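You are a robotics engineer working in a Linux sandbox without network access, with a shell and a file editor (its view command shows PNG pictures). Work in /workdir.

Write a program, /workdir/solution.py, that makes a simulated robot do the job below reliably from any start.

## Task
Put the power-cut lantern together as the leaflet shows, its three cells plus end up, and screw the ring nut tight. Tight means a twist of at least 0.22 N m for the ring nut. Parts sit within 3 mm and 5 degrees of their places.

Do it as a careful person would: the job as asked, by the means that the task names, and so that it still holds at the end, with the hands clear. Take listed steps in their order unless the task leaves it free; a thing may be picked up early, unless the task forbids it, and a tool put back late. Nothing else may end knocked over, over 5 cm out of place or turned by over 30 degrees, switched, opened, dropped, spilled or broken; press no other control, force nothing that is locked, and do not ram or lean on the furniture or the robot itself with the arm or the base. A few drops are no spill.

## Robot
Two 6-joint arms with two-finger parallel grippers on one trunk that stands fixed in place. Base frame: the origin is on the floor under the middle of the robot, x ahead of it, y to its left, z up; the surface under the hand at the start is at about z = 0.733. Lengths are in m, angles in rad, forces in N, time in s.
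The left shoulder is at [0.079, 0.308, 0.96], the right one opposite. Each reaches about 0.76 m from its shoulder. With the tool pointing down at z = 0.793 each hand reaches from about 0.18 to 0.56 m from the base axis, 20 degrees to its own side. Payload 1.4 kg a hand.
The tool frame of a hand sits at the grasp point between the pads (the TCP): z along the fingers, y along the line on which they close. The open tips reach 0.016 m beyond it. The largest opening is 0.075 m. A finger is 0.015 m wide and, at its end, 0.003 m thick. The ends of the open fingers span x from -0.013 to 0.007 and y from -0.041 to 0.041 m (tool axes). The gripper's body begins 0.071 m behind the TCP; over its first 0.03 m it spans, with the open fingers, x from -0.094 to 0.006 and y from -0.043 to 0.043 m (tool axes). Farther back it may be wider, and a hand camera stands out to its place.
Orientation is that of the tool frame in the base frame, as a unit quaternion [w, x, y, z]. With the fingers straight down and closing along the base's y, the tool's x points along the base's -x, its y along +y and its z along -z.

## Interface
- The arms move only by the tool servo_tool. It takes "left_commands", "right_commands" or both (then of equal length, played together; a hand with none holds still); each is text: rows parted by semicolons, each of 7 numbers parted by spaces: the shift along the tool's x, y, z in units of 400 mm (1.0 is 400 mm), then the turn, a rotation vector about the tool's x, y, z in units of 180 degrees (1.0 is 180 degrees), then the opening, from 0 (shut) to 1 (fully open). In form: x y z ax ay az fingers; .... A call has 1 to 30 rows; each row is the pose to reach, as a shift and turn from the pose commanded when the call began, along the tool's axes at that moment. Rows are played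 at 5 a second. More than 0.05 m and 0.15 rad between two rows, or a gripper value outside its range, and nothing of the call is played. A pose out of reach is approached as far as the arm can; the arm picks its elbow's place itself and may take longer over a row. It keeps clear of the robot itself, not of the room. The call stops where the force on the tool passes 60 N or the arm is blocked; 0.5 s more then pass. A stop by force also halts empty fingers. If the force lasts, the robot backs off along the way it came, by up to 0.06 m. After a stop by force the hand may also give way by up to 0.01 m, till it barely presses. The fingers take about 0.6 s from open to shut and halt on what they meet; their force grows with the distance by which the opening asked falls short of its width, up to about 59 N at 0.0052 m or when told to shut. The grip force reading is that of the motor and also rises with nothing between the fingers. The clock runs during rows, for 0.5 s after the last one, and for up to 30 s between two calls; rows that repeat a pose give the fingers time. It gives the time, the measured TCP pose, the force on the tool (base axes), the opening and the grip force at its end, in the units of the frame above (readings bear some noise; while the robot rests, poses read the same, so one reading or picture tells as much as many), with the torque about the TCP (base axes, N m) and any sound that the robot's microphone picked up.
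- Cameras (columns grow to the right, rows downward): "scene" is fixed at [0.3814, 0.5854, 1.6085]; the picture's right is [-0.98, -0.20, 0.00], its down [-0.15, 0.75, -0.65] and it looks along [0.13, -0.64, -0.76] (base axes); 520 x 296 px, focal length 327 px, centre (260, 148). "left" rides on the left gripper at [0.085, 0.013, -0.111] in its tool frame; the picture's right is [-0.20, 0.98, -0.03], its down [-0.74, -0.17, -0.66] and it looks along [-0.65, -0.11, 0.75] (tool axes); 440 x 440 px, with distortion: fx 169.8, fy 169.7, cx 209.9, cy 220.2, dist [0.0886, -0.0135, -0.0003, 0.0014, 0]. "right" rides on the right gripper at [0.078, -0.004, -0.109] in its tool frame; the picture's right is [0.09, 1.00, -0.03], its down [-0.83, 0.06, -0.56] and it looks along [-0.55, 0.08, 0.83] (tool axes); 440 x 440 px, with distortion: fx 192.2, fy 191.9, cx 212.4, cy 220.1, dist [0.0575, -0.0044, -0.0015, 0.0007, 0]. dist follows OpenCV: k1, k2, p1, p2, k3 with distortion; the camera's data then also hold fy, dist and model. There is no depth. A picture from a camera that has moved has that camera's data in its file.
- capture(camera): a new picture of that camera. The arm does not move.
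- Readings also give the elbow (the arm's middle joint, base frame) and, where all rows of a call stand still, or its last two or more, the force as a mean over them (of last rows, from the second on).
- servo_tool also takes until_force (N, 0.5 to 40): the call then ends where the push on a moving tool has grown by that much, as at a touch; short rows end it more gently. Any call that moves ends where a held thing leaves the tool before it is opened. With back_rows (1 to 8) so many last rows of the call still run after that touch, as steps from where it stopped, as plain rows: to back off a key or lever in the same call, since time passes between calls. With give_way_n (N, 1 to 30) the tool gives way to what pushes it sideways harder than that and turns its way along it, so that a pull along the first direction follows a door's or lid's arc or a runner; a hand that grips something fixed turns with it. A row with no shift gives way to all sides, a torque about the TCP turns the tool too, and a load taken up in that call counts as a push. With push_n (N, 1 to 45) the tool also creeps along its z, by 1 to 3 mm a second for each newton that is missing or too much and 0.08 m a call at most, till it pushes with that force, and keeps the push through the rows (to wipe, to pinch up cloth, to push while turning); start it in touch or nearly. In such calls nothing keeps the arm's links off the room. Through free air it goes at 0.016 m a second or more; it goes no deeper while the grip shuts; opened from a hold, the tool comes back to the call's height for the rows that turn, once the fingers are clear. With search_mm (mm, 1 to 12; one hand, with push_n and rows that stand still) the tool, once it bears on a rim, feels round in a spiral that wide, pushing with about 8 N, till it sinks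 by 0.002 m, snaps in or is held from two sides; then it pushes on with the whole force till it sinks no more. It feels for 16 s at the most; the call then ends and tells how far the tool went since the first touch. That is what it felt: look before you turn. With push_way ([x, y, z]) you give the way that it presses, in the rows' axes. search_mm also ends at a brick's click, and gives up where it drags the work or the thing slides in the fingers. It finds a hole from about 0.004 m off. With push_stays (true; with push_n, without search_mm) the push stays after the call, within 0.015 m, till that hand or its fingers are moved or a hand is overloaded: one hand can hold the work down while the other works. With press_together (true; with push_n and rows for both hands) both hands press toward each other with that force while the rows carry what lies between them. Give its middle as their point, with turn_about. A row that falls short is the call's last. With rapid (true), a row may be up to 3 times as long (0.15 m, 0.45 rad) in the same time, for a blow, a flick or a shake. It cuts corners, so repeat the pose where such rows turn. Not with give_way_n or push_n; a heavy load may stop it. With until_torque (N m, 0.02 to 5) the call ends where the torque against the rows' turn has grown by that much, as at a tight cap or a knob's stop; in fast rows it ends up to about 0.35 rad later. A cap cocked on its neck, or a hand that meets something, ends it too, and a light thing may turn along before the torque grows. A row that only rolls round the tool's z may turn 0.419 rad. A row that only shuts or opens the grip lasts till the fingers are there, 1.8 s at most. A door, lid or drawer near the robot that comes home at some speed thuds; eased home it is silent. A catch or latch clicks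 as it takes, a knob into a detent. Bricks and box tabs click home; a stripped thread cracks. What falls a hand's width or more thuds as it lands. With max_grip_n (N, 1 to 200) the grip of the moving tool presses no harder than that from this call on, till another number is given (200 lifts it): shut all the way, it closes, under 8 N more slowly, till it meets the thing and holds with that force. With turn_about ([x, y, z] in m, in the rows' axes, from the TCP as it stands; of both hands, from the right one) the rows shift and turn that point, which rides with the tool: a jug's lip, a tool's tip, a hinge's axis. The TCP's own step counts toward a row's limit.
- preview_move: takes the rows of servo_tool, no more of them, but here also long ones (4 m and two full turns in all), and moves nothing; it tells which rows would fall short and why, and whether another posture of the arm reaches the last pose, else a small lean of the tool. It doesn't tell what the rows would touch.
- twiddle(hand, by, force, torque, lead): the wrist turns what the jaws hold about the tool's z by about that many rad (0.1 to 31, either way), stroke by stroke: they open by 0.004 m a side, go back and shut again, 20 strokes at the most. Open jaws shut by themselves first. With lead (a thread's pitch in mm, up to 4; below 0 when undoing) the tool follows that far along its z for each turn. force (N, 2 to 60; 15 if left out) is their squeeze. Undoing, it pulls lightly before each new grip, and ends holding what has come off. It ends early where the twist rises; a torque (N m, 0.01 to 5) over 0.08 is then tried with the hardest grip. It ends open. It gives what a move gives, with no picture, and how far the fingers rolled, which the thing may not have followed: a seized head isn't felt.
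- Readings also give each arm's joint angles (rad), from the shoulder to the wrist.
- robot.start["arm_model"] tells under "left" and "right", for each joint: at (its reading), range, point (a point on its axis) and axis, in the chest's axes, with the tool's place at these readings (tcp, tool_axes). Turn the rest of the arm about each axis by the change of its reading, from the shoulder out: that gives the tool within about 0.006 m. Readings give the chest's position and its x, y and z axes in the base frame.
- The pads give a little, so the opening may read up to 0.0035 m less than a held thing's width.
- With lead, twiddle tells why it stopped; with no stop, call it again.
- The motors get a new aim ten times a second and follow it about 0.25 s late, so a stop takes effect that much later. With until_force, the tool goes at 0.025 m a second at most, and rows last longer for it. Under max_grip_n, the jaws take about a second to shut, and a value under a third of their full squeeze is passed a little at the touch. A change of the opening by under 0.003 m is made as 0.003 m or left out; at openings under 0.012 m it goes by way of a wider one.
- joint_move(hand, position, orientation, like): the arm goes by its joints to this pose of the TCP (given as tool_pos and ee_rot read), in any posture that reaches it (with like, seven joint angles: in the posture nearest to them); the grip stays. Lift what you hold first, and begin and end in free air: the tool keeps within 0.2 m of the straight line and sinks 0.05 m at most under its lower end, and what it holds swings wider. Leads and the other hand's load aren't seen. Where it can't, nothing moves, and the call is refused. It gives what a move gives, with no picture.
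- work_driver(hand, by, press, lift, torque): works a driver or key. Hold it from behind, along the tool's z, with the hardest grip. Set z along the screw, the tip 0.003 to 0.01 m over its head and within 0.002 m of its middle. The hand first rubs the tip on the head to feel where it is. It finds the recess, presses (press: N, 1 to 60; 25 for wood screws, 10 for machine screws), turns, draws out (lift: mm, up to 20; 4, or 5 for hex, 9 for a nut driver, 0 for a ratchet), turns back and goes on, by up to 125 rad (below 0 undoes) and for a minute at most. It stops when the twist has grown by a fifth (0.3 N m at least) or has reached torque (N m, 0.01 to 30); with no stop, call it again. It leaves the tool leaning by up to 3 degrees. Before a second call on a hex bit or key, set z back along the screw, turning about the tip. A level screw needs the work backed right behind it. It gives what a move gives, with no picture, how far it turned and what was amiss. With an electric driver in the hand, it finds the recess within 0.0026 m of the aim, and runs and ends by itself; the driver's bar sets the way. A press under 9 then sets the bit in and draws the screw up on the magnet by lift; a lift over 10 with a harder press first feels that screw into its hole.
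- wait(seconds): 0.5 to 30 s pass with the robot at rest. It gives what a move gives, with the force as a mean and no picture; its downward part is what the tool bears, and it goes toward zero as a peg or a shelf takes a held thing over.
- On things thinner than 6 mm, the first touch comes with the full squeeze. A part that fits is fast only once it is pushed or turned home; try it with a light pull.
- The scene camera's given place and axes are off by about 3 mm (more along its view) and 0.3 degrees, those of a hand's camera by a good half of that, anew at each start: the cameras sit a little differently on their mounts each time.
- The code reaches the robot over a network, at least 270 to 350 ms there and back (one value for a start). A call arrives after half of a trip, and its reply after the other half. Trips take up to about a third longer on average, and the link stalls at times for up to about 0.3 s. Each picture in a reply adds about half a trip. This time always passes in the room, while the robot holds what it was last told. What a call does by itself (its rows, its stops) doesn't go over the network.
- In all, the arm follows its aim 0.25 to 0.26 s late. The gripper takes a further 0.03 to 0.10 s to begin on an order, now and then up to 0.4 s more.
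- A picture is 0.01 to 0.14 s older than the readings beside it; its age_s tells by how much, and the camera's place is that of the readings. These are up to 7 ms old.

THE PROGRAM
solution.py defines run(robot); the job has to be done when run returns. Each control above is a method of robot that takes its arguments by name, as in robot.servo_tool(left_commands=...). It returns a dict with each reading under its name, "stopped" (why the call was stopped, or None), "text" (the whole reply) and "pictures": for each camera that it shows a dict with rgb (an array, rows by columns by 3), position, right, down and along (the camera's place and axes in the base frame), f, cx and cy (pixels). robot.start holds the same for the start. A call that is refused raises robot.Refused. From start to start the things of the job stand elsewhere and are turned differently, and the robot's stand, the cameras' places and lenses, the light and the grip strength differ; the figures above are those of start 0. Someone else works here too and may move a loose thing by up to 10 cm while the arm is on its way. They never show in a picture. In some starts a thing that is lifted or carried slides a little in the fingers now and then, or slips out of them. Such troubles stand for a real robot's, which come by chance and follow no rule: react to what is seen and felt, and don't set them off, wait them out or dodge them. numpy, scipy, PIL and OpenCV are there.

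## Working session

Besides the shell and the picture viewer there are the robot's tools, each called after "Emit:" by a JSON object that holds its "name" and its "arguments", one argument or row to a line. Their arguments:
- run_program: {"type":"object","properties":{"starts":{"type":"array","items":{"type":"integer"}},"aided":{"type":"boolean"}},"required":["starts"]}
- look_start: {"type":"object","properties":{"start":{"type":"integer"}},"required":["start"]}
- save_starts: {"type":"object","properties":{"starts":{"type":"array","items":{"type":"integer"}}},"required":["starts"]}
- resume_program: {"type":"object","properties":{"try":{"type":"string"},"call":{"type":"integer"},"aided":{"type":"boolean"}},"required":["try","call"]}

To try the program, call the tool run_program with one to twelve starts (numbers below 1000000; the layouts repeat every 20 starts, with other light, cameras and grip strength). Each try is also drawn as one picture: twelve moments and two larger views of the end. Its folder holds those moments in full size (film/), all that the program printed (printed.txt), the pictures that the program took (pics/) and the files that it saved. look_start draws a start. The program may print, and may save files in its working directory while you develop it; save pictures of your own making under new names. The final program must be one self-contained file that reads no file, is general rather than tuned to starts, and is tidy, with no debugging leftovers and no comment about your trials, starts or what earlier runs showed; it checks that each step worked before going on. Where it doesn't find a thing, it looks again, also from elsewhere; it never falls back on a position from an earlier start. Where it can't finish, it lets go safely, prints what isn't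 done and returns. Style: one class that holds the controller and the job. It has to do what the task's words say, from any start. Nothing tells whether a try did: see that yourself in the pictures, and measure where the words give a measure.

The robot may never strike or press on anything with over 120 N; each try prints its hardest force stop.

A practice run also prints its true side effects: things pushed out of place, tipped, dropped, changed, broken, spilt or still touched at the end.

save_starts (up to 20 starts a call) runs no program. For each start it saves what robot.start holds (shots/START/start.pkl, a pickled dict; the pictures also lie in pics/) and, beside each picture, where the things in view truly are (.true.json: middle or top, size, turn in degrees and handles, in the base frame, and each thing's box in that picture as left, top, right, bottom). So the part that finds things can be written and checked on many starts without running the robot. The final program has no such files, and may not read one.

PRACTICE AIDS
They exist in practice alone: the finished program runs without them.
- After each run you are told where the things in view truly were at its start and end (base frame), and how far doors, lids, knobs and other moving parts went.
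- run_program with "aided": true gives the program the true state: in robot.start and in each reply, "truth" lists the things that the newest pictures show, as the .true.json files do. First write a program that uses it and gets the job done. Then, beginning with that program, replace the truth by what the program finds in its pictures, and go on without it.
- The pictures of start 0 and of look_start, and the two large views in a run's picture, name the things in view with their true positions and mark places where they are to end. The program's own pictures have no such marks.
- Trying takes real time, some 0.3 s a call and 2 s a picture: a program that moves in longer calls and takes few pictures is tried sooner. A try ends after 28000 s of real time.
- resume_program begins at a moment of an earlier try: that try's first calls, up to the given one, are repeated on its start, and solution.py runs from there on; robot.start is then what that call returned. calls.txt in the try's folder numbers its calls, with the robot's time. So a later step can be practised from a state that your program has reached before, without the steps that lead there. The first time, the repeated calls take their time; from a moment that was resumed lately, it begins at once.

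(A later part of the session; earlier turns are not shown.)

View /tmp/all0.png

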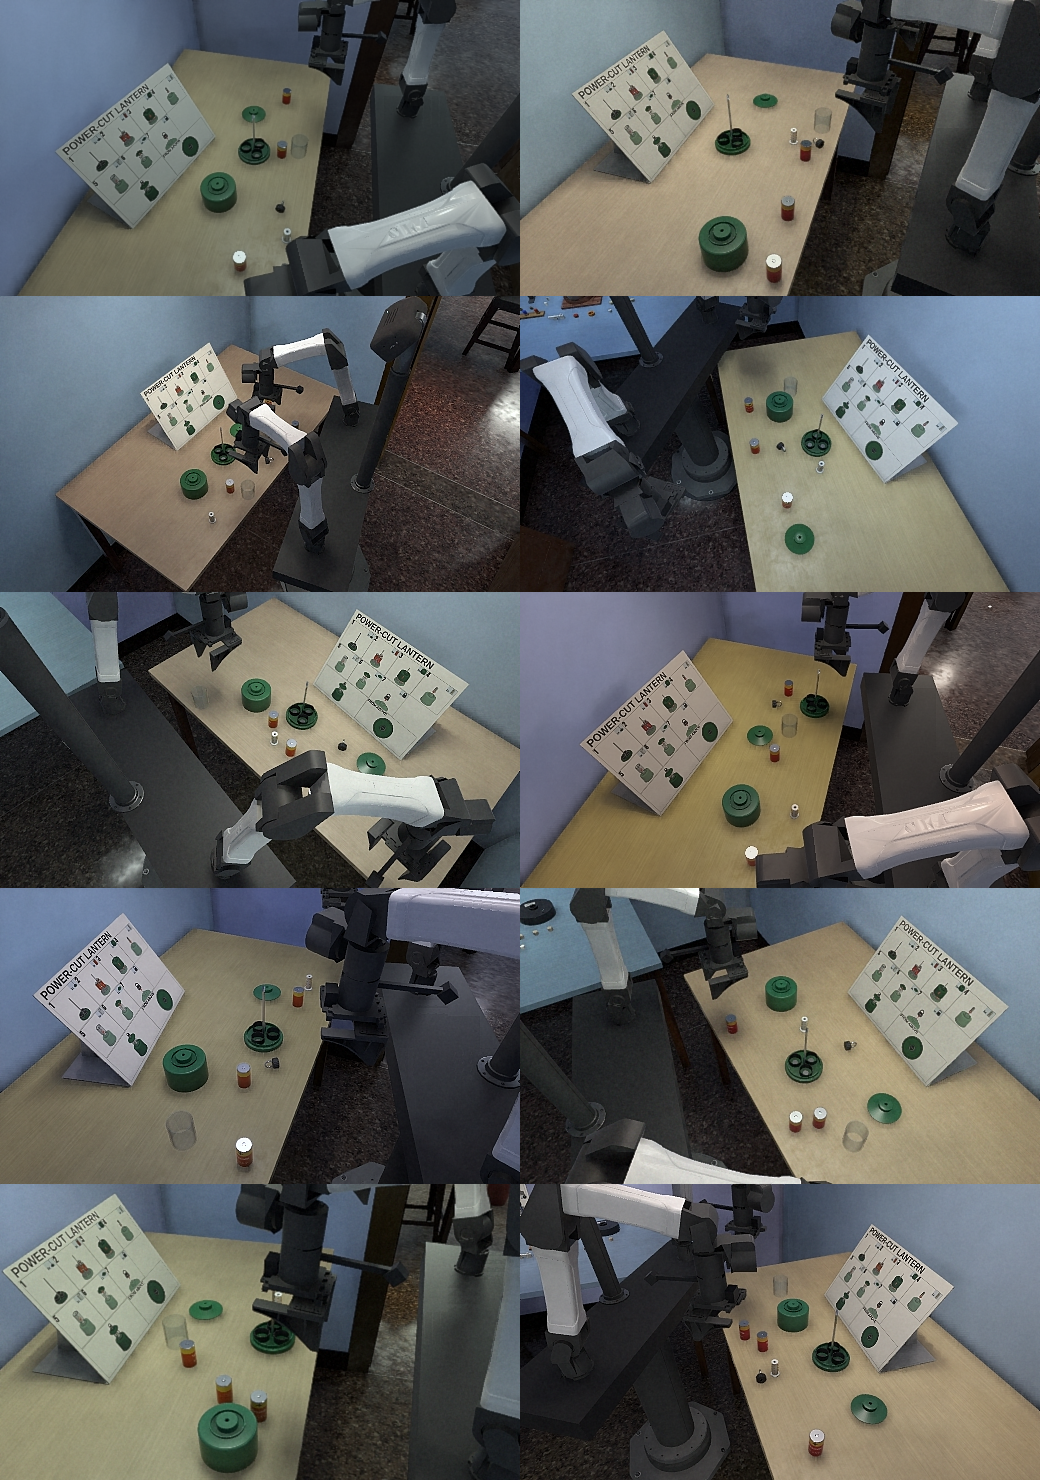

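View /tmp/all1.png

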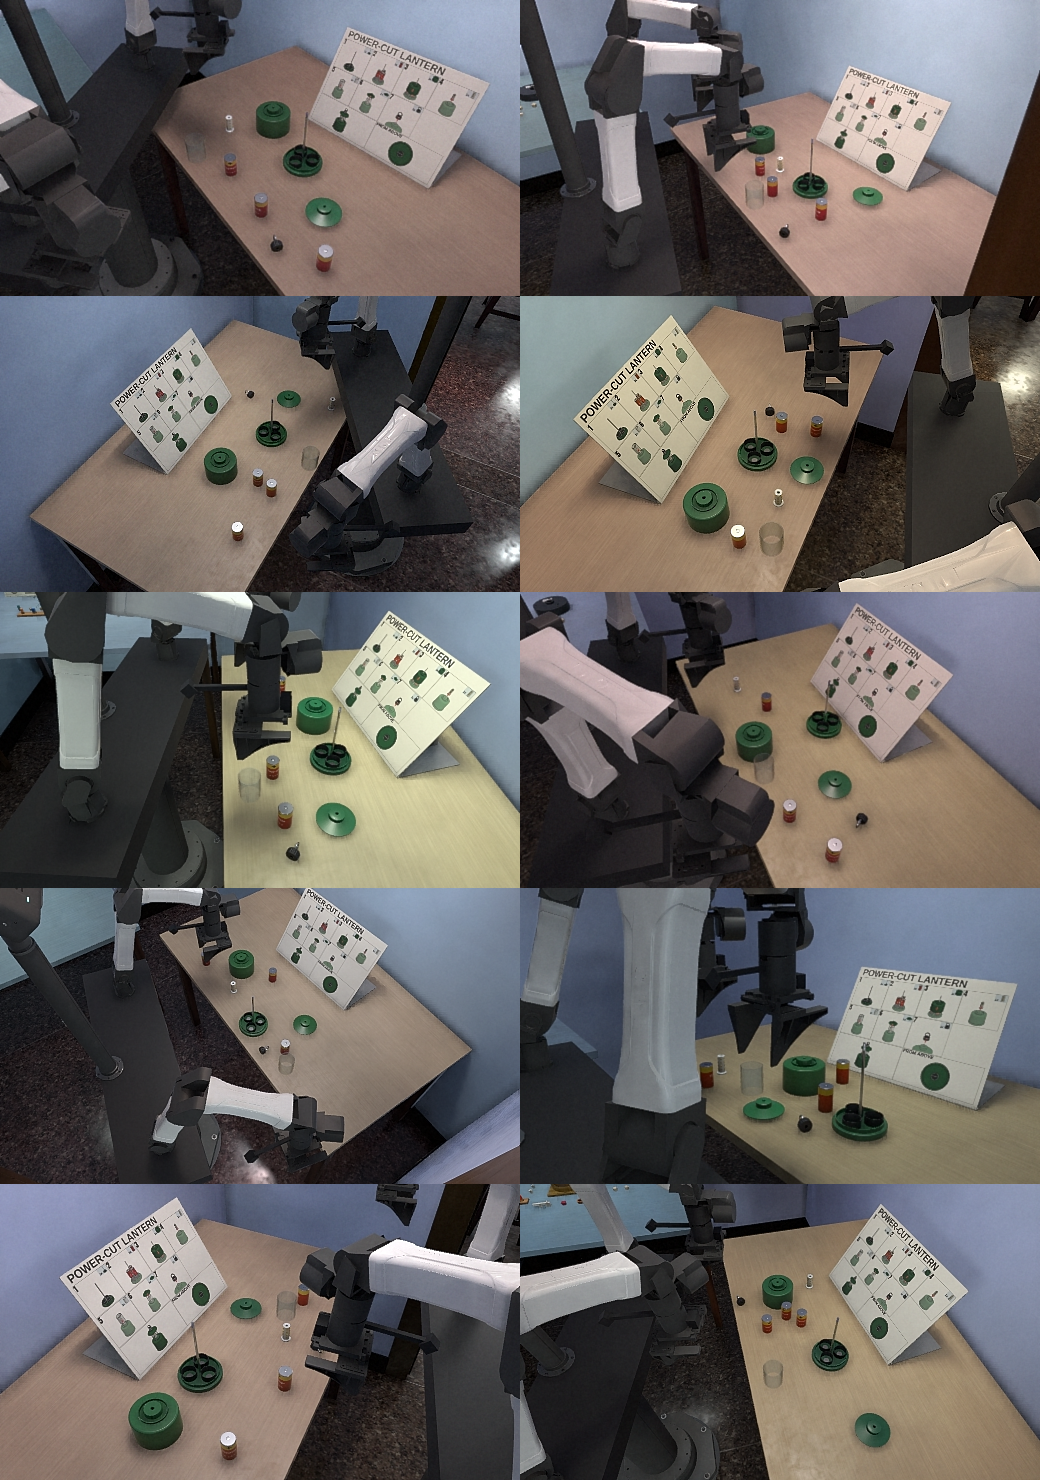

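```bash
mkdir -p /workdir/dev; cd /workdir; cat > dev/kin.py <<'E'
import numpy as np, pickle
from scipy.spatial.transform import Rotation as Rot
from scipy.optimize import least_squares
CHEST=np.array([0,0,0.9602])
def fk(m,q,allp=False):
    R=np.eye(3); t=np.zeros(3); pts=[];axs=[]
    for i in range(7):
        a=np.array(m['axis'][i]); p=np.array(m['point'][i])
        pts.append(R@p+t+CHEST); axs.append(R@a)
        if i==2: continue
        r=Rot.from_rotvec(a/np.linalg.norm(a)*(q[i]-m['at'][i])).as_matrix()
        t=t+R@(p-r@p); R=R@r
    P=R@np.array(m['tcp'])+t+CHEST; Q=R@np.array(m['tool_axes']).T
    return (P,Q,pts,axs) if allp else (P,Q)
if __name__=='__main__':
    np.set_printoptions(precision=4,suppress=True)
    for s in (0,1,5):
      d=pickle.load(open(f'/workdir/shots/{s}/start.pkl','rb'))
      for h in ('left','right'):
        m=d['arm_model'][h]
        q=d[h+'_ee_rot']; 
        P,Q=fk(m,d[h+'_joint angles'])
        print(P-d[h+'_tool_pos'], Rot.from_matrix(Q.T@Rot.from_quat(q,scalar_first=True).as_matrix()).as_rotvec())
        P,Q,pts,axs=fk(m,[0,0,0,np.pi/2,0,np.pi/2,0],True)
        print(h,P);print(Q)
        for p,a in zip(pts,axs): print('   ',p,a)
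E
python3 dev/kin.py
```

```text
[-0.0004  0.0003 -0.0002] [-0.0007 -0.0022 -0.0004]
left [0.5654 0.3    1.2402]
[[-0.0001  0.      1.    ]
 [ 0.0001  1.     -0.0001]
 [-1.      0.0001 -0.0001]]
    [0.06   0.3    0.9193] [ 0.  0. -1.]
    [0.08   0.3    0.9602] [0. 1. 0.]
    [0.08   0.3    0.9602] [0. 0. 0.]
    [0.08   0.3    1.2242] [0. 1. 0.]
    [0.325  0.3    1.2842] [ 0.  1. -0.]
    [0.3991 0.3    1.3237] [ 0.0001 -0.      1.0001]
    [0.4344 0.3    1.2842] [-1.      0.0001  0.0001]
[-0.     -0.0003  0.0001] [-0.0001  0.0009 -0.0029]
right [ 0.5654 -0.3     1.2401]
[[ 0.      0.0001  1.    ]
 [-0.0001  1.     -0.    ]
 [-1.     -0.      0.0001]]
    [ 0.06   -0.3     0.9193] [0. 0. 1.]
    [ 0.08   -0.3     0.9602] [0.0001 1.     0.    ]
    [ 0.08   -0.3     0.9602] [0. 0. 0.]
    [ 0.08   -0.3     1.2242] [0.0001 1.     0.    ]
    [ 0.325  -0.3     1.2842] [ 0.0001  1.     -0.    ]
    [ 0.399  -0.3     1.3236] [ 0.0001 -0.     -1.    ]
    [ 0.4343 -0.3001  1.2841] [ 1.     -0.      0.0001]
[-0.      0.0002  0.    ] [ 0.0015  0.001  -0.001 ]
left [0.5653 0.3001 1.2403]
[[ 0.0001 -0.      1.    ]
 [ 0.0001  1.     -0.0001]
 [-1.     -0.      0.0001]]
    [0.06   0.3    0.9193] [ 0.  0. -1.]
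    [0.08   0.3    0.9602] [-0.0001  1.      0.    ]
    [0.08   0.3    0.9602] [0. 0. 0.]
    [0.08   0.3    1.2242] [-0.0001  1.     -0.    ]
    [0.325  0.3    1.2842] [-0.0001  1.     -0.    ]
    [0.399  0.3001 1.3237] [-0.0001 -0.      1.0001]
    [0.4343 0.3    1.2842] [-1.      0.0001 -0.0001]
[ 0.0002 -0.0001 -0.0001] [-0.0011 -0.0008  0.0013]
right [ 0.5653 -0.3     1.2402]
[[-0.0001 -0.0001  1.    ]
 [-0.      1.      0.0001]
 [-1.      0.     -0.    ]]
    [ 0.06   -0.3     0.9193] [0. 0. 1.]
    [ 0.08   -0.2999  0.9602] [-0.  1.  0.]
    [ 0.08   -0.2999  0.9602] [0. 0. 0.]
    [ 0.08   -0.3     1.2242] [-0.  1. -0.]
    [ 0.325  -0.3     1.2842] [-0.  1. -0.]
    [ 0.399  -0.3     1.3238] [-0.  0. -1.]
    [ 0.4343 -0.3     1.2842] [ 1.      0.0001 -0.    ]
[-0.0001 -0.0002  0.0002] [ 0.0004 -0.0004  0.0001]
left [0.5652 0.3    1.2403]
[[ 0.0001  0.      1.    ]
 [-0.0001  1.      0.    ]
 [-1.     -0.0001  0.0001]]
    [0.06   0.3    0.9193] [ 0.  0. -1.]
    [0.08   0.3    0.9602] [-0.  1.  0.]
    [0.08   0.3    0.9602] [0. 0. 0.]
    [0.08   0.2999 1.2241] [-0.  1.  0.]
    [0.325  0.3    1.2842] [-0.  1.  0.]
    [0.399  0.3001 1.3238] [-0.0001  0.      1.    ]
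    [0.4343 0.3    1.2843] [-1.     -0.     -0.0001]
[-0.0005 -0.0001  0.0004] [-0.0002 -0.0014  0.0011]
right [ 0.5653 -0.3     1.2402]
[[ 0.0001 -0.      1.    ]
 [-0.      1.      0.    ]
 [-1.     -0.      0.0001]]
    [ 0.06   -0.3     0.9193] [0. 0. 1.]
    [ 0.08   -0.2999  0.9602] [-0.0001  1.      0.    ]
    [ 0.08   -0.2999  0.9602] [0. 0. 0.]
    [ 0.08   -0.2999  1.2242] [-0.0001  1.      0.    ]
    [ 0.325  -0.3     1.2842] [-0.0001  1.      0.    ]
    [ 0.399  -0.3     1.3238] [ 0.0001 -0.     -1.    ]
    [ 0.4343 -0.2999  1.2843] [1.     0.     0.0001]
```

```bash
cd /workdir; python3 -c "
import cv2,numpy as np
a=cv2.imread('shots/17/pics/000_scene.png'); b=cv2.imread('shots/14/pics/000_scene.png')
cv2.imwrite('/tmp/a.png',cv2.resize(np.vstack([a,b]),None,fx=2.5,fy=2.5,interpolation=cv2.INTER_CUBIC))
"
```

```text
(no output)
```

View /tmp/a.png

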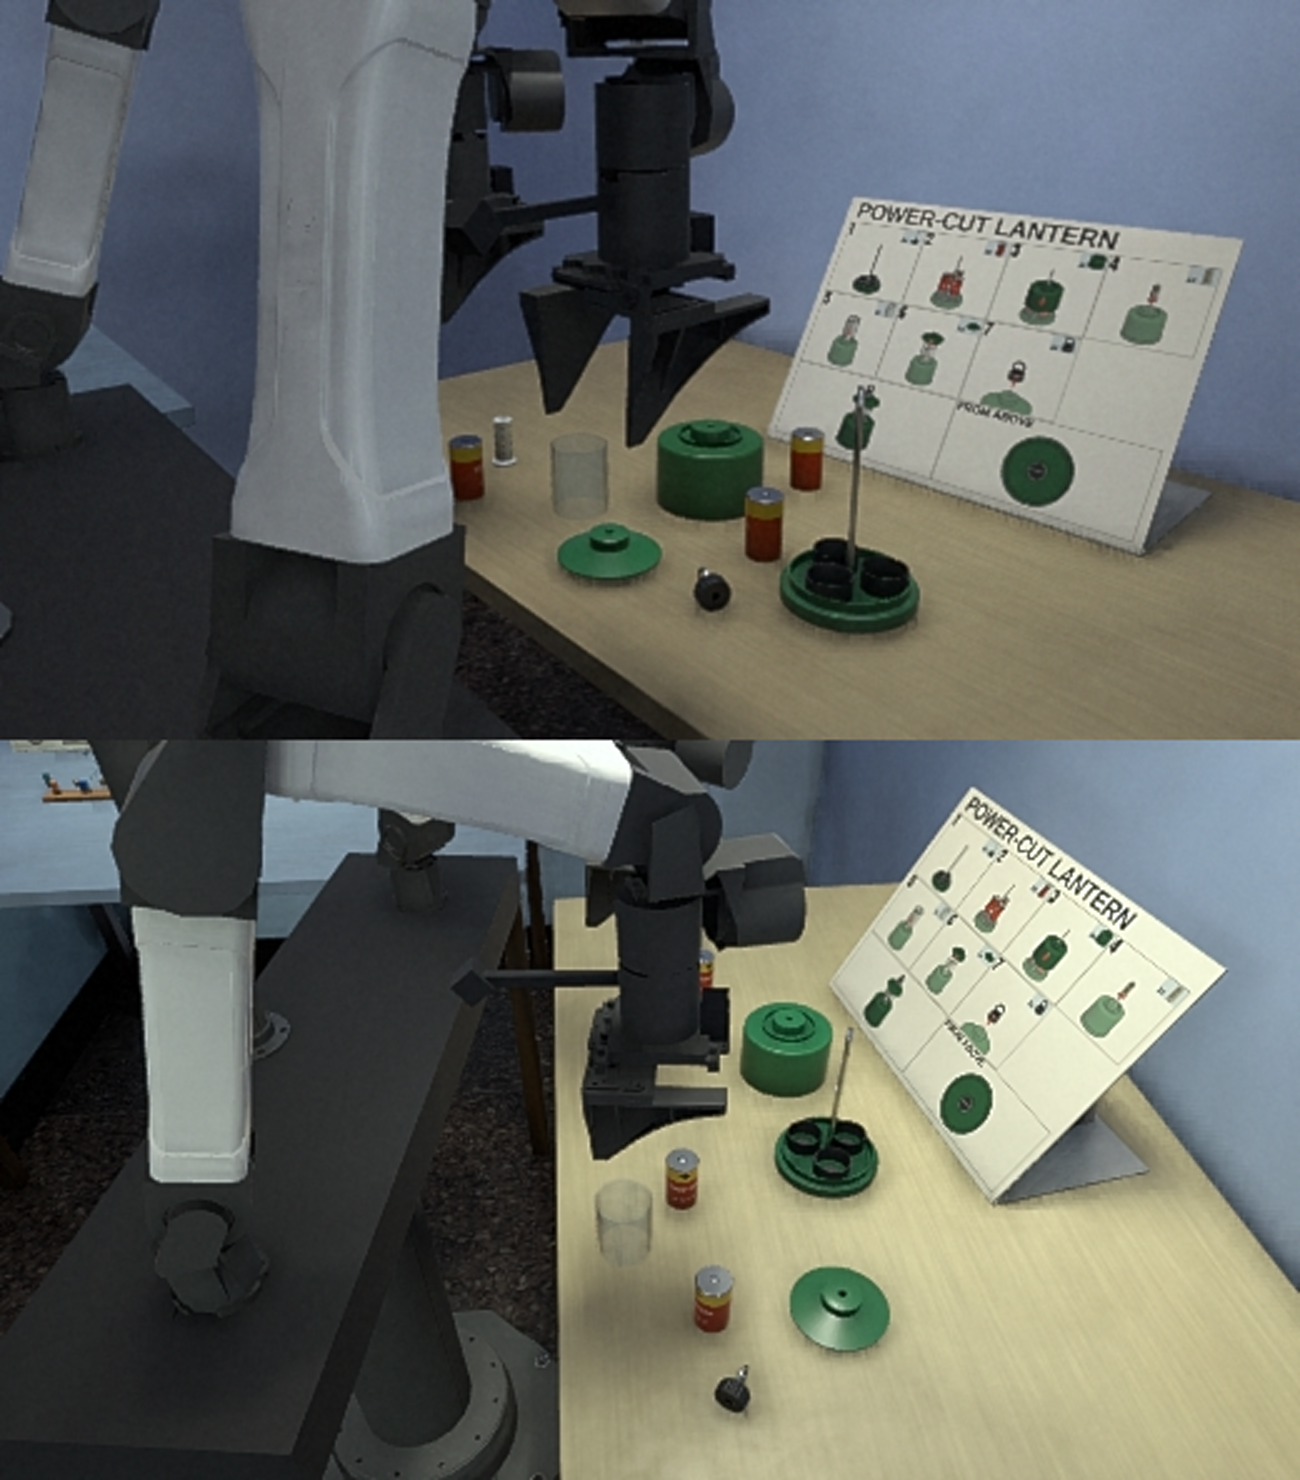

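```bash
cd /workdir; cat > solution.py <<'E'
import numpy as np, os, sys, time
from scipy.spatial.transform import Rotation as Rot
def pose(r,h): return np.array(r[h+'_tool_pos']), Rot.from_quat(r[h+'_ee_rot'],scalar_first=True).as_matrix()
DOWN=np.diag([-1.,1,-1])
def ori(yaw,tilt,roll=0): return Rot.from_euler('z',yaw,degrees=True).as_matrix()@Rot.from_euler('y',-tilt,degrees=True).as_matrix()@DOWN@Rot.from_euler('z',roll,degrees=True).as_matrix()
def run(robot):
    print(os.getcwd(), os.listdir('.'), os.path.exists('/workdir/dev'), sys.version, os.cpu_count(), [a for a in dir(robot) if not a.startswith('_')])
    cmd={h:pose(robot.start,h) for h in('left','right')}
    def go(h,p,R,g=1.0):
        p0,R0=cmd[h]; d=R0.T@(np.array(p)-p0); w=Rot.from_matrix(R0.T@R).as_rotvec()
        n=int(max(np.linalg.norm(d)/0.03,np.linalg.norm(w)/0.12))+1
        rows=[list(d*k/n/0.4)+list(w*k/n/np.pi)+[g] for k in list(range(1,n+1))+[n]]
        t=time.time()
        r=robot.servo_tool(**{h+'_commands':';'.join(' '.join('%.6f'%v for v in row) for row in rows)})
        cmd[h]=(np.array(p),R)
        P,Q=pose(r,h)
        print('go',h,np.round(p,3),'err',np.round((P-p)*1000,1),np.round(np.degrees(Rot.from_matrix(Q@R.T).as_rotvec()),2),r['stopped'],list(r['pictures']),round(time.time()-t,2))
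        return r
    print(robot.start.get('truth'))
    r=go('left',[0.45,0.2,1.0],ori(-15,30))
    print(r['text']); print({k:v for k,v in r.items() if k not in('text','pictures')})
    r=robot.capture(camera='left'); print(r['text'], r.keys())
    r=go('left',[0.66,0.1,1.02],ori(-20,75))
    robot.capture(camera='left')
    r=go('left',[0.72,0.05,1.02],ori(-22,90))
    robot.capture(camera='left')
    robot.capture(camera='scene')
    r=go('left',[0.60,0.085,0.87],ori(-22,40))
    robot.capture(camera='left')
    r=go('left',[0.43,0.07,0.87],ori(-32,5))
    r=go('left',[0.43,0.07,0.79],ori(-32,5))
    robot.capture(camera='left')
    r=go('left',[0.42,0.07,0.79],ori(-102,0))
    robot.capture(camera='left')
    r=go('left',[0.42,0.07,0.83],ori(-22,0))
    r=go('left',[0.39,0.17,0.815],ori(-22,0))
    robot.capture(camera='left')
    r=go('left',[0.5,0.27,0.83],ori(-5,0))
    robot.capture(camera='left')
    r=go('right',[0.4,-0.155,0.84],ori(20,0))
    robot.capture(camera='right')
    r=go('right',[0.45,-0.155,0.97],ori(20,10))
    r=go('right',[0.55,-0.124,0.96],ori(20,20))
    robot.capture(camera='right')
    r=go('right',[0.58,-0.309,0.96],ori(0,30))
    r=go('right',[0.585,-0.309,0.80],ori(0,30))
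    robot.capture(camera='right')
    robot.capture(camera='scene')
E
```

```text
(no output)
```

Emit:
{"name": "run_program", "arguments": {
  "starts": [0],
  "aided": true
}}

```text
start 0: the program ran to its end; ended at 42 s after 28 calls; force stops 0; side effects: none; picture: runs/003_start0/film.png
truly, at the start (base frame, m): lantern base middle [0.545, -0.124, 0.825], turned 152.0 degrees; dry cell middle [0.451, -0.133, 0.764], turned 83.0 degrees; dry cell middle [0.476, -0.409, 0.764], turned 24.0 degrees; dry cell middle [0.499, 0.269, 0.764], turned 141.0 degrees; battery housing middle [0.612, 0.074, 0.772], turned -55.0 degrees; light tower middle [0.389, 0.17, 0.758], turned 128.0 degrees; lantern globe middle [0.396, -0.155, 0.767], turned -84.0 degrees; lantern hood middle [0.587, -0.309, 0.747], turned -175.0 degrees; ring nut middle [0.419, 0.072, 0.747], turned -102.0 degrees
truly, at the end (base frame, m): lantern base middle [0.545, -0.124, 0.825], turned 152.0 degrees; dry cell middle [0.451, -0.133, 0.764], turned 83.0 degrees; dry cell middle [0.476, -0.409, 0.764], turned 24.0 degrees; dry cell middle [0.499, 0.269, 0.764], turned 141.0 degrees; battery housing middle [0.612, 0.074, 0.772], turned -55.0 degrees; light tower middle [0.389, 0.17, 0.758], turned 128.0 degrees; lantern globe middle [0.396, -0.155, 0.767], turned -84.0 degrees; lantern hood middle [0.587, -0.309, 0.747], turned -175.0 degrees; ring nut middle [0.419, 0.072, 0.747], turned -102.0 degrees; leaflet middle [0.855, -0.001, 0.866], turned -108.0 degrees
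antern base', 'centre': [0.545, -0.124, 0.825], 'size': [0.112, 0.112, 0.184], 'yaw': 152.0, 'tilt': 0, 'foot_top_z': [0.733, 0.917]}, {'name': 'dry cell', 'centre': [0.451, -0.133, 0.764], 'size': [0.033, 0.033, 0.061], 'yaw': 83.0, 'tilt': 0, 'foot_top_z': [0.733, 0.794]}, {'name': 'dry cell', 'centre': [0.476, -0.409, 0.764], 'size': [0.033, 0.033, 0.061], 'yaw': 24.0, 'tilt': 0, 'foot_top_z': [0.733, 0.794]}, {'name': 'dry cell', 'centre': [0.499, 0.269, 0.764], 'size': [0.033, 0.033, 0.061], 'yaw': 141.0, 'tilt': 0, 'foot_top_z': [0.733, 0.794]}, {'name': 'battery housing', 'centre': [0.612, 0.074, 0.772], 'size': [0.11, 0.11, 0.078], 'yaw': -55.0, 'tilt': 0, 'foot_top_z': [0.733, 0.811]}, {'name': 'light tower', 'centre': [0.389, 0.17, 0.758], 'size': [0.026, 0.026, 0.05], 'yaw': 128.0, 'tilt': 0, 'foot_top_z': [0.733, 0.783]}, {'name': 'lantern globe', 'centre': [0.396, -0.155, 0.767], 'size': [0.056, 0.055, 0.068], 'yaw': -84.0, 'tilt': 0, 'foot_top_z': [0.733, 0.801]}, {'name': 'lantern hood', 'centre': [0.587, -0.309, 0.747], 'size': [0.092, 0.092, 0.028], 'yaw': -175.0, 'tilt': 0, 'foot_top_z': [0.733, 0.761]}, {'name': 'ring nut', 'centre': [0.419, 0.072, 0.747], 'size': [0.028, 0.028, 0.038], 'yaw': -102.0, 'tilt': 90, 'foot_top_z': [0.733, 0.761]}]}
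taken dict_keys(['stopped', 'text', 'taken', 'truth', 'pictures'])
go left [0.66 0.1  1.02] err [-7.9  7.6 -6.1] [1.37 2.09 0.73] None [] 1.27
go left [0.72 0.05 1.02] err [-4.6  5.1 -2.8] [1.44 1.45 0.48] None [] 0.88
go left [0.6   0.085 0.87 ] err [ 3.9  0.9 11.2] [-1.26 -1.69 -0.43] None [] 1.33
go left [0.43 0.07 0.87] err [ -2.7   0.3 -12.6] [-0.51  1.09 -0.23] None [] 1.15
go left [0.43 0.07 0.79] err [-0.9 -0.3 11.3] [-0.85  0.35 -0.12] None [] 0.87
go left [0.42 0.07 0.79] err [-0.1 -0.5 -8.8] [-0.54  1.04  1.77] None [] 1.63
go left [0.42 0.07 0.83] err [-1.  -5.3  2.5] [-1.5  -0.52 -1.65] None [] 1.7
go left [0.39  0.17  0.815] err [-9.4 -0.6 -6.6] [0.23 2.99 0.91] None [] 0.89
go left [0.5  0.27 0.83] err [ 3.1 -1.4  7.8] [-0.88 -1.8   0.41] None [] 0.95
go right [ 0.4   -0.155  0.84 ] err [-10.8  -2.3   4.5] [ 0.37  1.23 -1.11] None [] 1.27
go right [ 0.45  -0.155  0.97 ] err [ -2.4   5.5 -11.2] [ 0.58  0.67 -0.18] None [] 1.08
go right [ 0.55  -0.124  0.96 ] err [ 0.8  4.2 11.4] [ 1.62 -2.2  -0.36] None [] 0.81
go right [ 0.58  -0.309  0.96 ] err [ -9.1  -0.3 -16.1] [ 0.15  3.07 -0.55] None [] 1.21
go right [ 0.585 -0.309  0.8  ] err [-4.3 -2.2 13.4] [ 0.15 -0.13 -0.55] None [] 1.07
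```

```bash
cd /workdir; ls runs/003_start0 runs/003_start0/*/; cut -c1-900 runs/003_start0/printed.txt | head -50; cut -c1-150 runs/003_start0/calls.txt | head -5
```

```text
runs/003_start0:
calls.txt
film
film.png
pics
printed.txt
solution.py

runs/003_start0/film/:
00_0s.png
01_6s.png
02_9s.png
03_9s.png
04_14s.png
05_20s.png
06_26s.png
07_31s.png
08_38s.png
09_38s.png
10_41s.png
11_42s.png

runs/003_start0/pics/:
000_left.json
000_left.png
000_right.json
000_right.png
000_scene.json
000_scene.png
002_left.json
002_left.png
005_left.json
005_left.png
007_left.json
007_left.png
008_scene.json
008_scene.png
010_left.json
010_left.png
014_left.json
014_left.png
017_left.json
017_left.png
021_left.json
021_left.png
023_left.json
023_left.png
026_right.json
026_right.png
029_right.json
029_right.png
033_right.json
033_right.png
034_scene.json
034_scene.png
/workdir/runs/003_start0 ['.link', 'solution.py', 'printed.txt', 'pics'] True 3.13.15 (main, Aug  5 2026, 12:25:43) [GCC 15.3.0] 2 ['Refused', 'start']
[{'name': 'lantern base', 'centre': [0.545, -0.124, 0.825], 'size': [0.112, 0.112, 0.184], 'yaw': 152.0, 'tilt': 0, 'foot_top_z': [0.733, 0.917]}, {'name': 'dry cell', 'centre': [0.451, -0.133, 0.764], 'size': [0.033, 0.033, 0.061], 'yaw': 83.0, 'tilt': 0, 'foot_top_z': [0.733, 0.794]}, {'name': 'dry cell', 'centre': [0.476, -0.409, 0.764], 'size': [0.033, 0.033, 0.061], 'yaw': 24.0, 'tilt': 0, 'foot_top_z': [0.733, 0.794]}, {'name': 'dry cell', 'centre': [0.499, 0.269, 0.764], 'size': [0.033, 0.033, 0.061], 'yaw': 141.0, 'tilt': 0, 'foot_top_z': [0.733, 0.794]}, {'name': 'battery housing', 'centre': [0.612, 0.074, 0.772], 'size': [0.11, 0.11, 0.078], 'yaw': -55.0, 'tilt': 0, 'foot_top_z': [0.733, 0.811]}, {'name': 'light tower', 'centre': [0.389, 0.17, 0.758], 'size':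 [0.026, 0.026, 0.05], 'yaw': 128.0, 'tilt': 0, 'foot_top_z': [0.733, 0.783]}, {'name': 'lantern globe', 'centre': [0.396
go left [0.45 0.2  1.  ] err [-14.1   4.   -0.3] [ 0.03  1.81 -1.13] None [] 1.32
clock: 2.9
left_tool_pos: [0.4359, 0.204, 0.9997]
left_ee_rot: [0.241, 0.135, 0.96, -0.038]
left_wrist_force: [-4.4, 1.4, -2.1]
left_moment: [0.0, 0.07, -0.05]
left_width: 0.075
left_gripper_force: 0.0
left_joint angles: [0.243, 0.157, 0.0, 1.607, 0.885, 1.546, -0.03]
left_elbow: [0.1199, 0.2851, 1.2211]
right_tool_pos: [0.3027, -0.2543, 1.0091]
right_ee_rot: [0.006, -0.004, 1.0, 0.01]
right_wrist_force: [-0.2, -0.3, -0.2]
right_moment: [-0.04, 0.03, -0.01]
right_width: 0.075
right_gripper_force: 0.1
right_joint angles: [0.148, 0.059, 0.0, 1.648, 1.419, 1.553, 0.141]
right_elbow: [0.095, -0.295, 1.2242]
left joints allow a turn about the tool's z of: [2.094, -2.094]
chest position: [-0.0001, 0.0, 0.9602]
chest axes: [[1.0, 0.0, 0.0], [0.0, 1.0, 0.0], [0.0, 0.0, 1.0]]
{'stopped': None, 'clock': 2.9, 'left_tool_pos': [0.4359, 0.204, 0.9997], 'left_ee_rot': [0.241, 0.135, 0.96, -0.038], 'left_wrist_force': [-4.4, 1.4, -2.1], 'left_moment': [0.0, 0.07, -0.05], 'left_width': 0.075, 'left_gripper_force': 0.0, 'left_joint angles': [0.243, 0.157, 0.0, 1.607, 0.885, 1.546, -0.03], 'left_elbow': [0.1199, 0.2851, 1.2211], 'right_tool_pos': [0.3027, -0.2543, 1.0091], 'right_ee_rot': [0.006, -0.004, 1.0, 0.01], 'right_wrist_force': [-0.2, -0.3, -0.2], 'right_moment': [-0.04, 0.03, -0.01], 'right_width': 0.075, 'right_gripper_force': 0.1, 'right_joint angles': [0.148, 0.059, 0.0, 1.648, 1.419, 1.553, 0.141], 'right_elbow': [0.095, -0.295, 1.2242], "left joints allow a turn about the tool's z of": [2.094, -2.094], 'chest position': [-0.0001, 0.0, 0.9602], 'chest axes': [[1.0, 0.0, 0.0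], [0.0, 1.0, 0.0], [0.0, 0.0, 1.0]], 'truth': [{'name': 'lantern base', 'centre':
taken dict_keys(['stopped', 'text', 'taken', 'truth', 'pictures'])
go left [0.66 0.1  1.02] err [-7.9  7.6 -6.1] [1.37 2.09 0.73] None [] 1.27
go left [0.72 0.05 1.02] err [-4.6  5.1 -2.8] [1.44 1.45 0.48] None [] 0.88
go left [0.6   0.085 0.87 ] err [ 3.9  0.9 11.2] [-1.26 -1.69 -0.43] None [] 1.33
go left [0.43 0.07 0.87] err [ -2.7   0.3 -12.6] [-0.51  1.09 -0.23] None [] 1.15
go left [0.43 0.07 0.79] err [-0.9 -0.3 11.3] [-0.85  0.35 -0.12] None [] 0.87
go left [0.42 0.07 0.79] err [-0.1 -0.5 -8.8] [-0.54  1.04  1.77] None [] 1.63
go left [0.42 0.07 0.83] err [-1.  -5.3  2.5] [-1.5  -0.52 -1.65] None [] 1.7
go left [0.39  0.17  0.815] err [-9.4 -0.6 -6.6] [0.23 2.99 0.91] None [] 0.89
go left [0.5  0.27 0.83] err [ 3.1 -1.4  7.8] [-0.88 -1.8   0.41] None [] 0.95
go right [ 0.4   -0.155  0.84 ] err [-10.8  -2.3   4.5] [ 0.37  1.23 -1.11] None [] 1.27
go right [ 0.45  -0.155  0.97 ] err [ -2.4   5.5 -11.2] [ 0.58  0.67 -0.18] None [] 1.08
go right [ 0.55  -0.124  0.96 ] err [ 0.8  4.2 11.4] [ 1.62 -2.2  -0.36] None [] 0.81
go right [ 0.58  -0.309  0.96 ] err [ -9.1  -0.3 -16.1] [ 0.15  3.07 -0.55] None [] 1.21
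go right [ 0.585 -0.309  0.8  ] err [-4.3 -2.2 13.4] [ 0.15 -0.13 -0.55] None [] 1.07
1 2.9 s servo_tool
2 3.2 s capture
3 6.0 s servo_tool
4 6.3 s capture
5 8.2 s servo_tool
```

View /workdir/runs/003_start0/film.png

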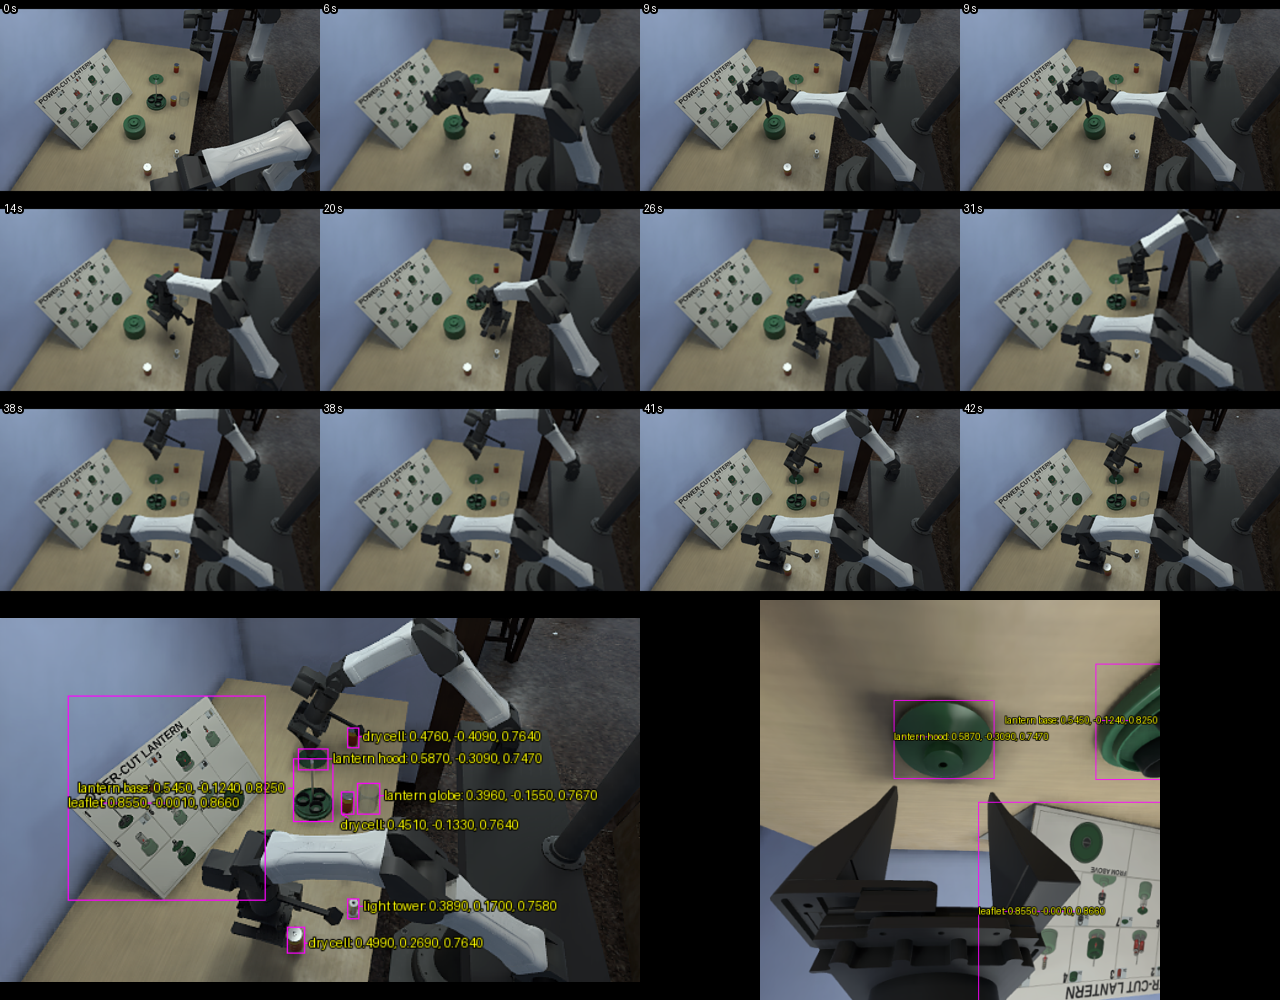

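```bash
cd /workdir; cat > dev/mont.py <<'E'
import sys,cv2,numpy as np,glob,os
def mont(ims,cols,out,scale=1):
    h=max(i.shape[0] for i in ims); w=max(i.shape[1] for i in ims)
    rows=(len(ims)+cols-1)//cols; M=np.zeros((rows*h,cols*w,3),np.uint8)
    for k,i in enumerate(ims): M[k//cols*h:k//cols*h+i.shape[0],k%cols*w:k%cols*w+i.shape[1]]=i
    if scale!=1: M=cv2.resize(M,None,fx=scale,fy=scale,interpolation=cv2.INTER_CUBIC if scale>1 else cv2.INTER_AREA)
    cv2.imwrite(out,M)
if __name__=='__main__':
    # mont.py cols scale crop(x0,y0,x1,y1|-) files...
    cols=int(sys.argv[1]); sc=float(sys.argv[2]); crop=sys.argv[3]; ims=[]
    for f in sys.argv[4:]:
        i=cv2.imread(f)
        if f.endswith('_left.png') or f.endswith('_right.png'): i=i[::-1,::-1].copy()
        if crop!='-':
            x0,y0,x1,y1=map(int,crop.split(',')); i=i[y0:y1,x0:x1]
        g=float(os.environ.get('G',1)); i=(255*(i/255.)**g).astype(np.uint8)
        i=cv2.resize(i,None,fx=sc,fy=sc,interpolation=cv2.INTER_CUBIC if sc>=1 else cv2.INTER_AREA)
        cv2.putText(i,os.path.basename(f)[:-4],(3,12),0,0.4,(0,255,255),1); ims.append(i)
    mont(ims,cols,'/tmp/a.png')
E
P=runs/003_start0/pics; python3 dev/mont.py 2 2 - $P/005_left.png $P/007_left.png; cp /tmp/a.png /tmp/b.png;  G=0.8 python3 dev/mont.py 4 1 - $P/010_left.png $P/014_left.png $P/017_left.png $P/021_left.png $P/023_left.png $P/026_right.png $P/029_right.png $P/033_right.png
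```

```text
(no output)
```

View /tmp/b.png

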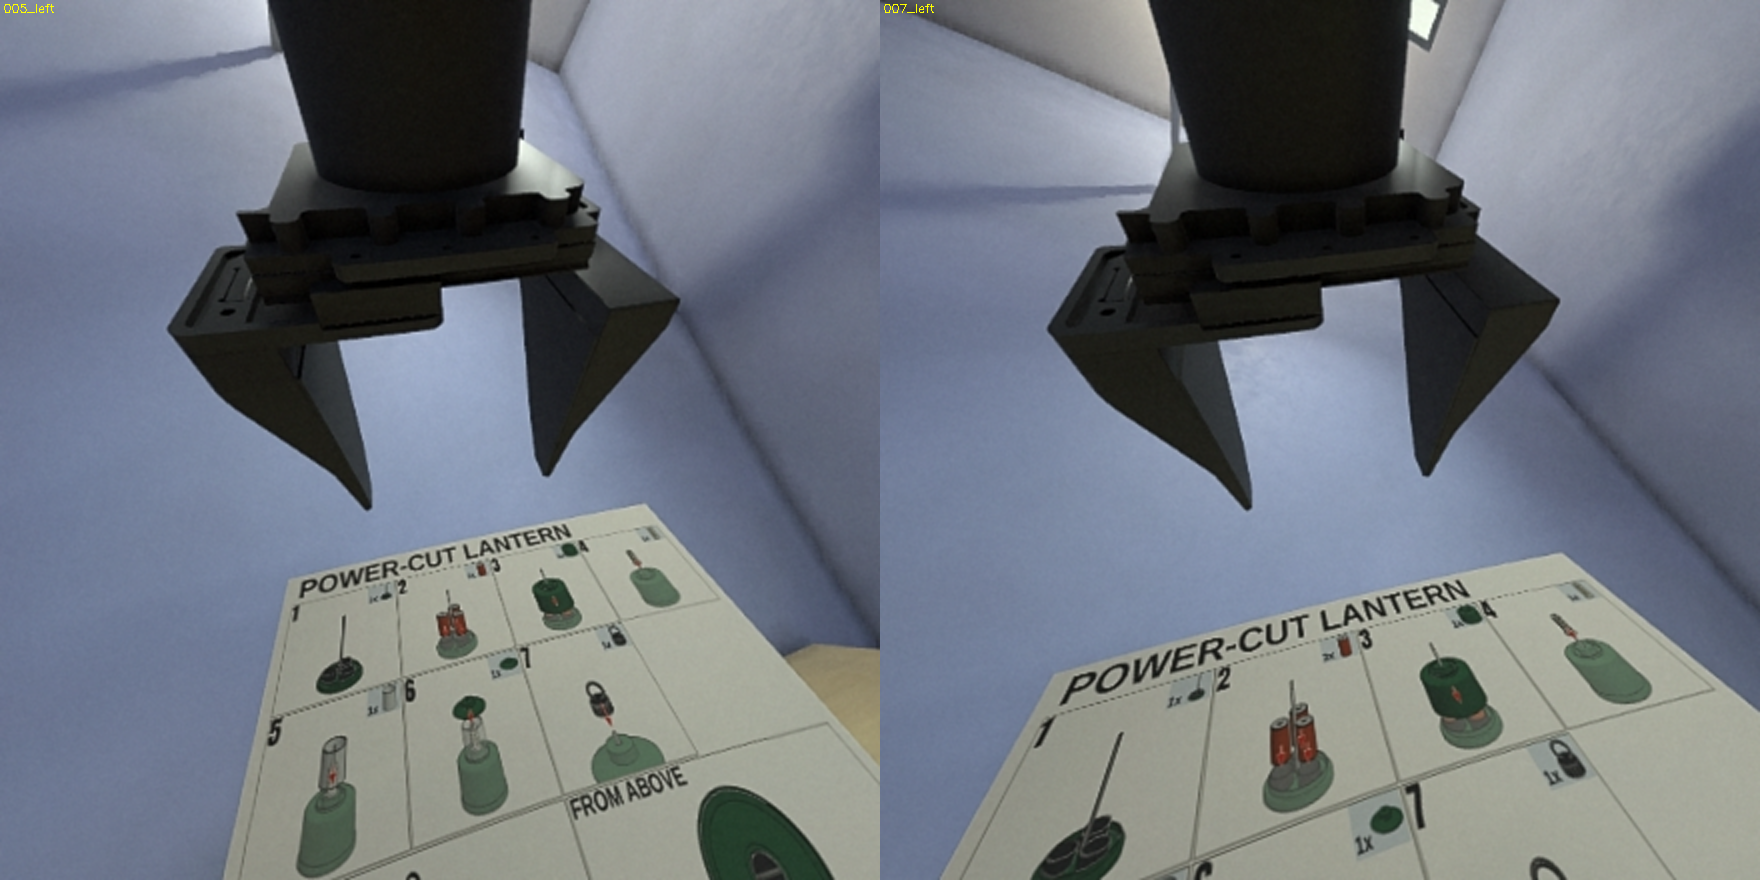

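View /tmp/a.png

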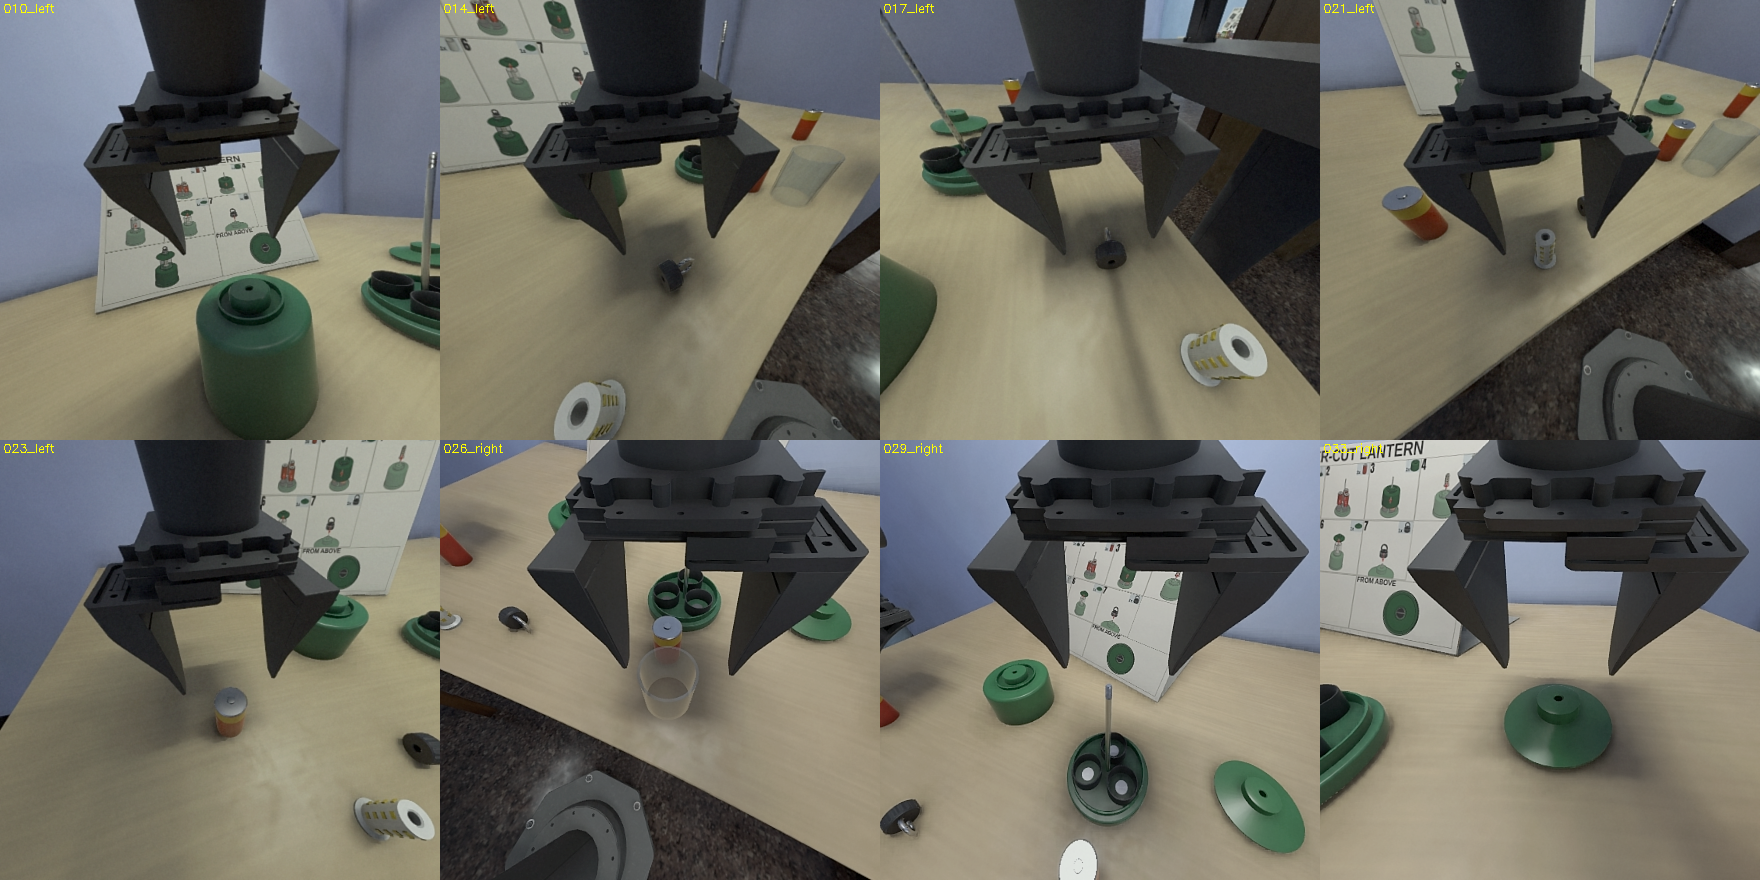

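Emit:
{"name": "save_starts", "arguments": {
  "starts": [20,21,22,23,24,25,26,27,28,29,30,31,32,33,34,35,36,37,38,39]
}}

```text
shots/20: start.pkl, pics/000_scene.true.json, pics/000_right.true.json, pics/000_left.true.json
shots/21: start.pkl, pics/000_scene.true.json, pics/000_right.true.json, pics/000_left.true.json
shots/22: start.pkl, pics/000_scene.true.json, pics/000_right.true.json, pics/000_left.true.json
shots/23: start.pkl, pics/000_scene.true.json, pics/000_right.true.json, pics/000_left.true.json
shots/24: start.pkl, pics/000_scene.true.json, pics/000_right.true.json, pics/000_left.true.json
shots/25: start.pkl, pics/000_scene.true.json, pics/000_right.true.json, pics/000_left.true.json
shots/26: start.pkl, pics/000_scene.true.json, pics/000_right.true.json, pics/000_left.true.json
shots/27: start.pkl, pics/000_scene.true.json, pics/000_right.true.json, pics/000_left.true.json
shots/28: start.pkl, pics/000_scene.true.json, pics/000_right.true.json, pics/000_left.true.json
shots/29: start.pkl, pics/000_scene.true.json, pics/000_right.true.json, pics/000_left.true.json
shots/30: start.pkl, pics/000_scene.true.json, pics/000_right.true.json, pics/000_left.true.json
shots/31: start.pkl, pics/000_scene.true.json, pics/000_right.true.json, pics/000_left.true.json
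shots/32: start.pkl, pics/000_scene.true.json, pics/000_right.true.json, pics/000_left.true.json
shots/33: start.pkl, pics/000_scene.true.json, pics/000_right.true.json, pics/000_left.true.json
shots/34: start.pkl, pics/000_scene.true.json, pics/000_right.true.json, pics/000_left.true.json
shots/35: start.pkl, pics/000_scene.true.json, pics/000_right.true.json, pics/000_left.true.json
shots/36: start.pkl, pics/000_scene.true.json, pics/000_right.true.json, pics/000_left.true.json
shots/37: start.pkl, pics/000_scene.true.json, pics/000_right.true.json, pics/000_left.true.json
shots/38: start.pkl, pics/000_scene.true.json, pics/000_right.true.json, pics/000_left.true.json
shots/39: start.pkl, pics/000_scene.true.json, pics/000_right.true.json, pics/000_left.true.json
```

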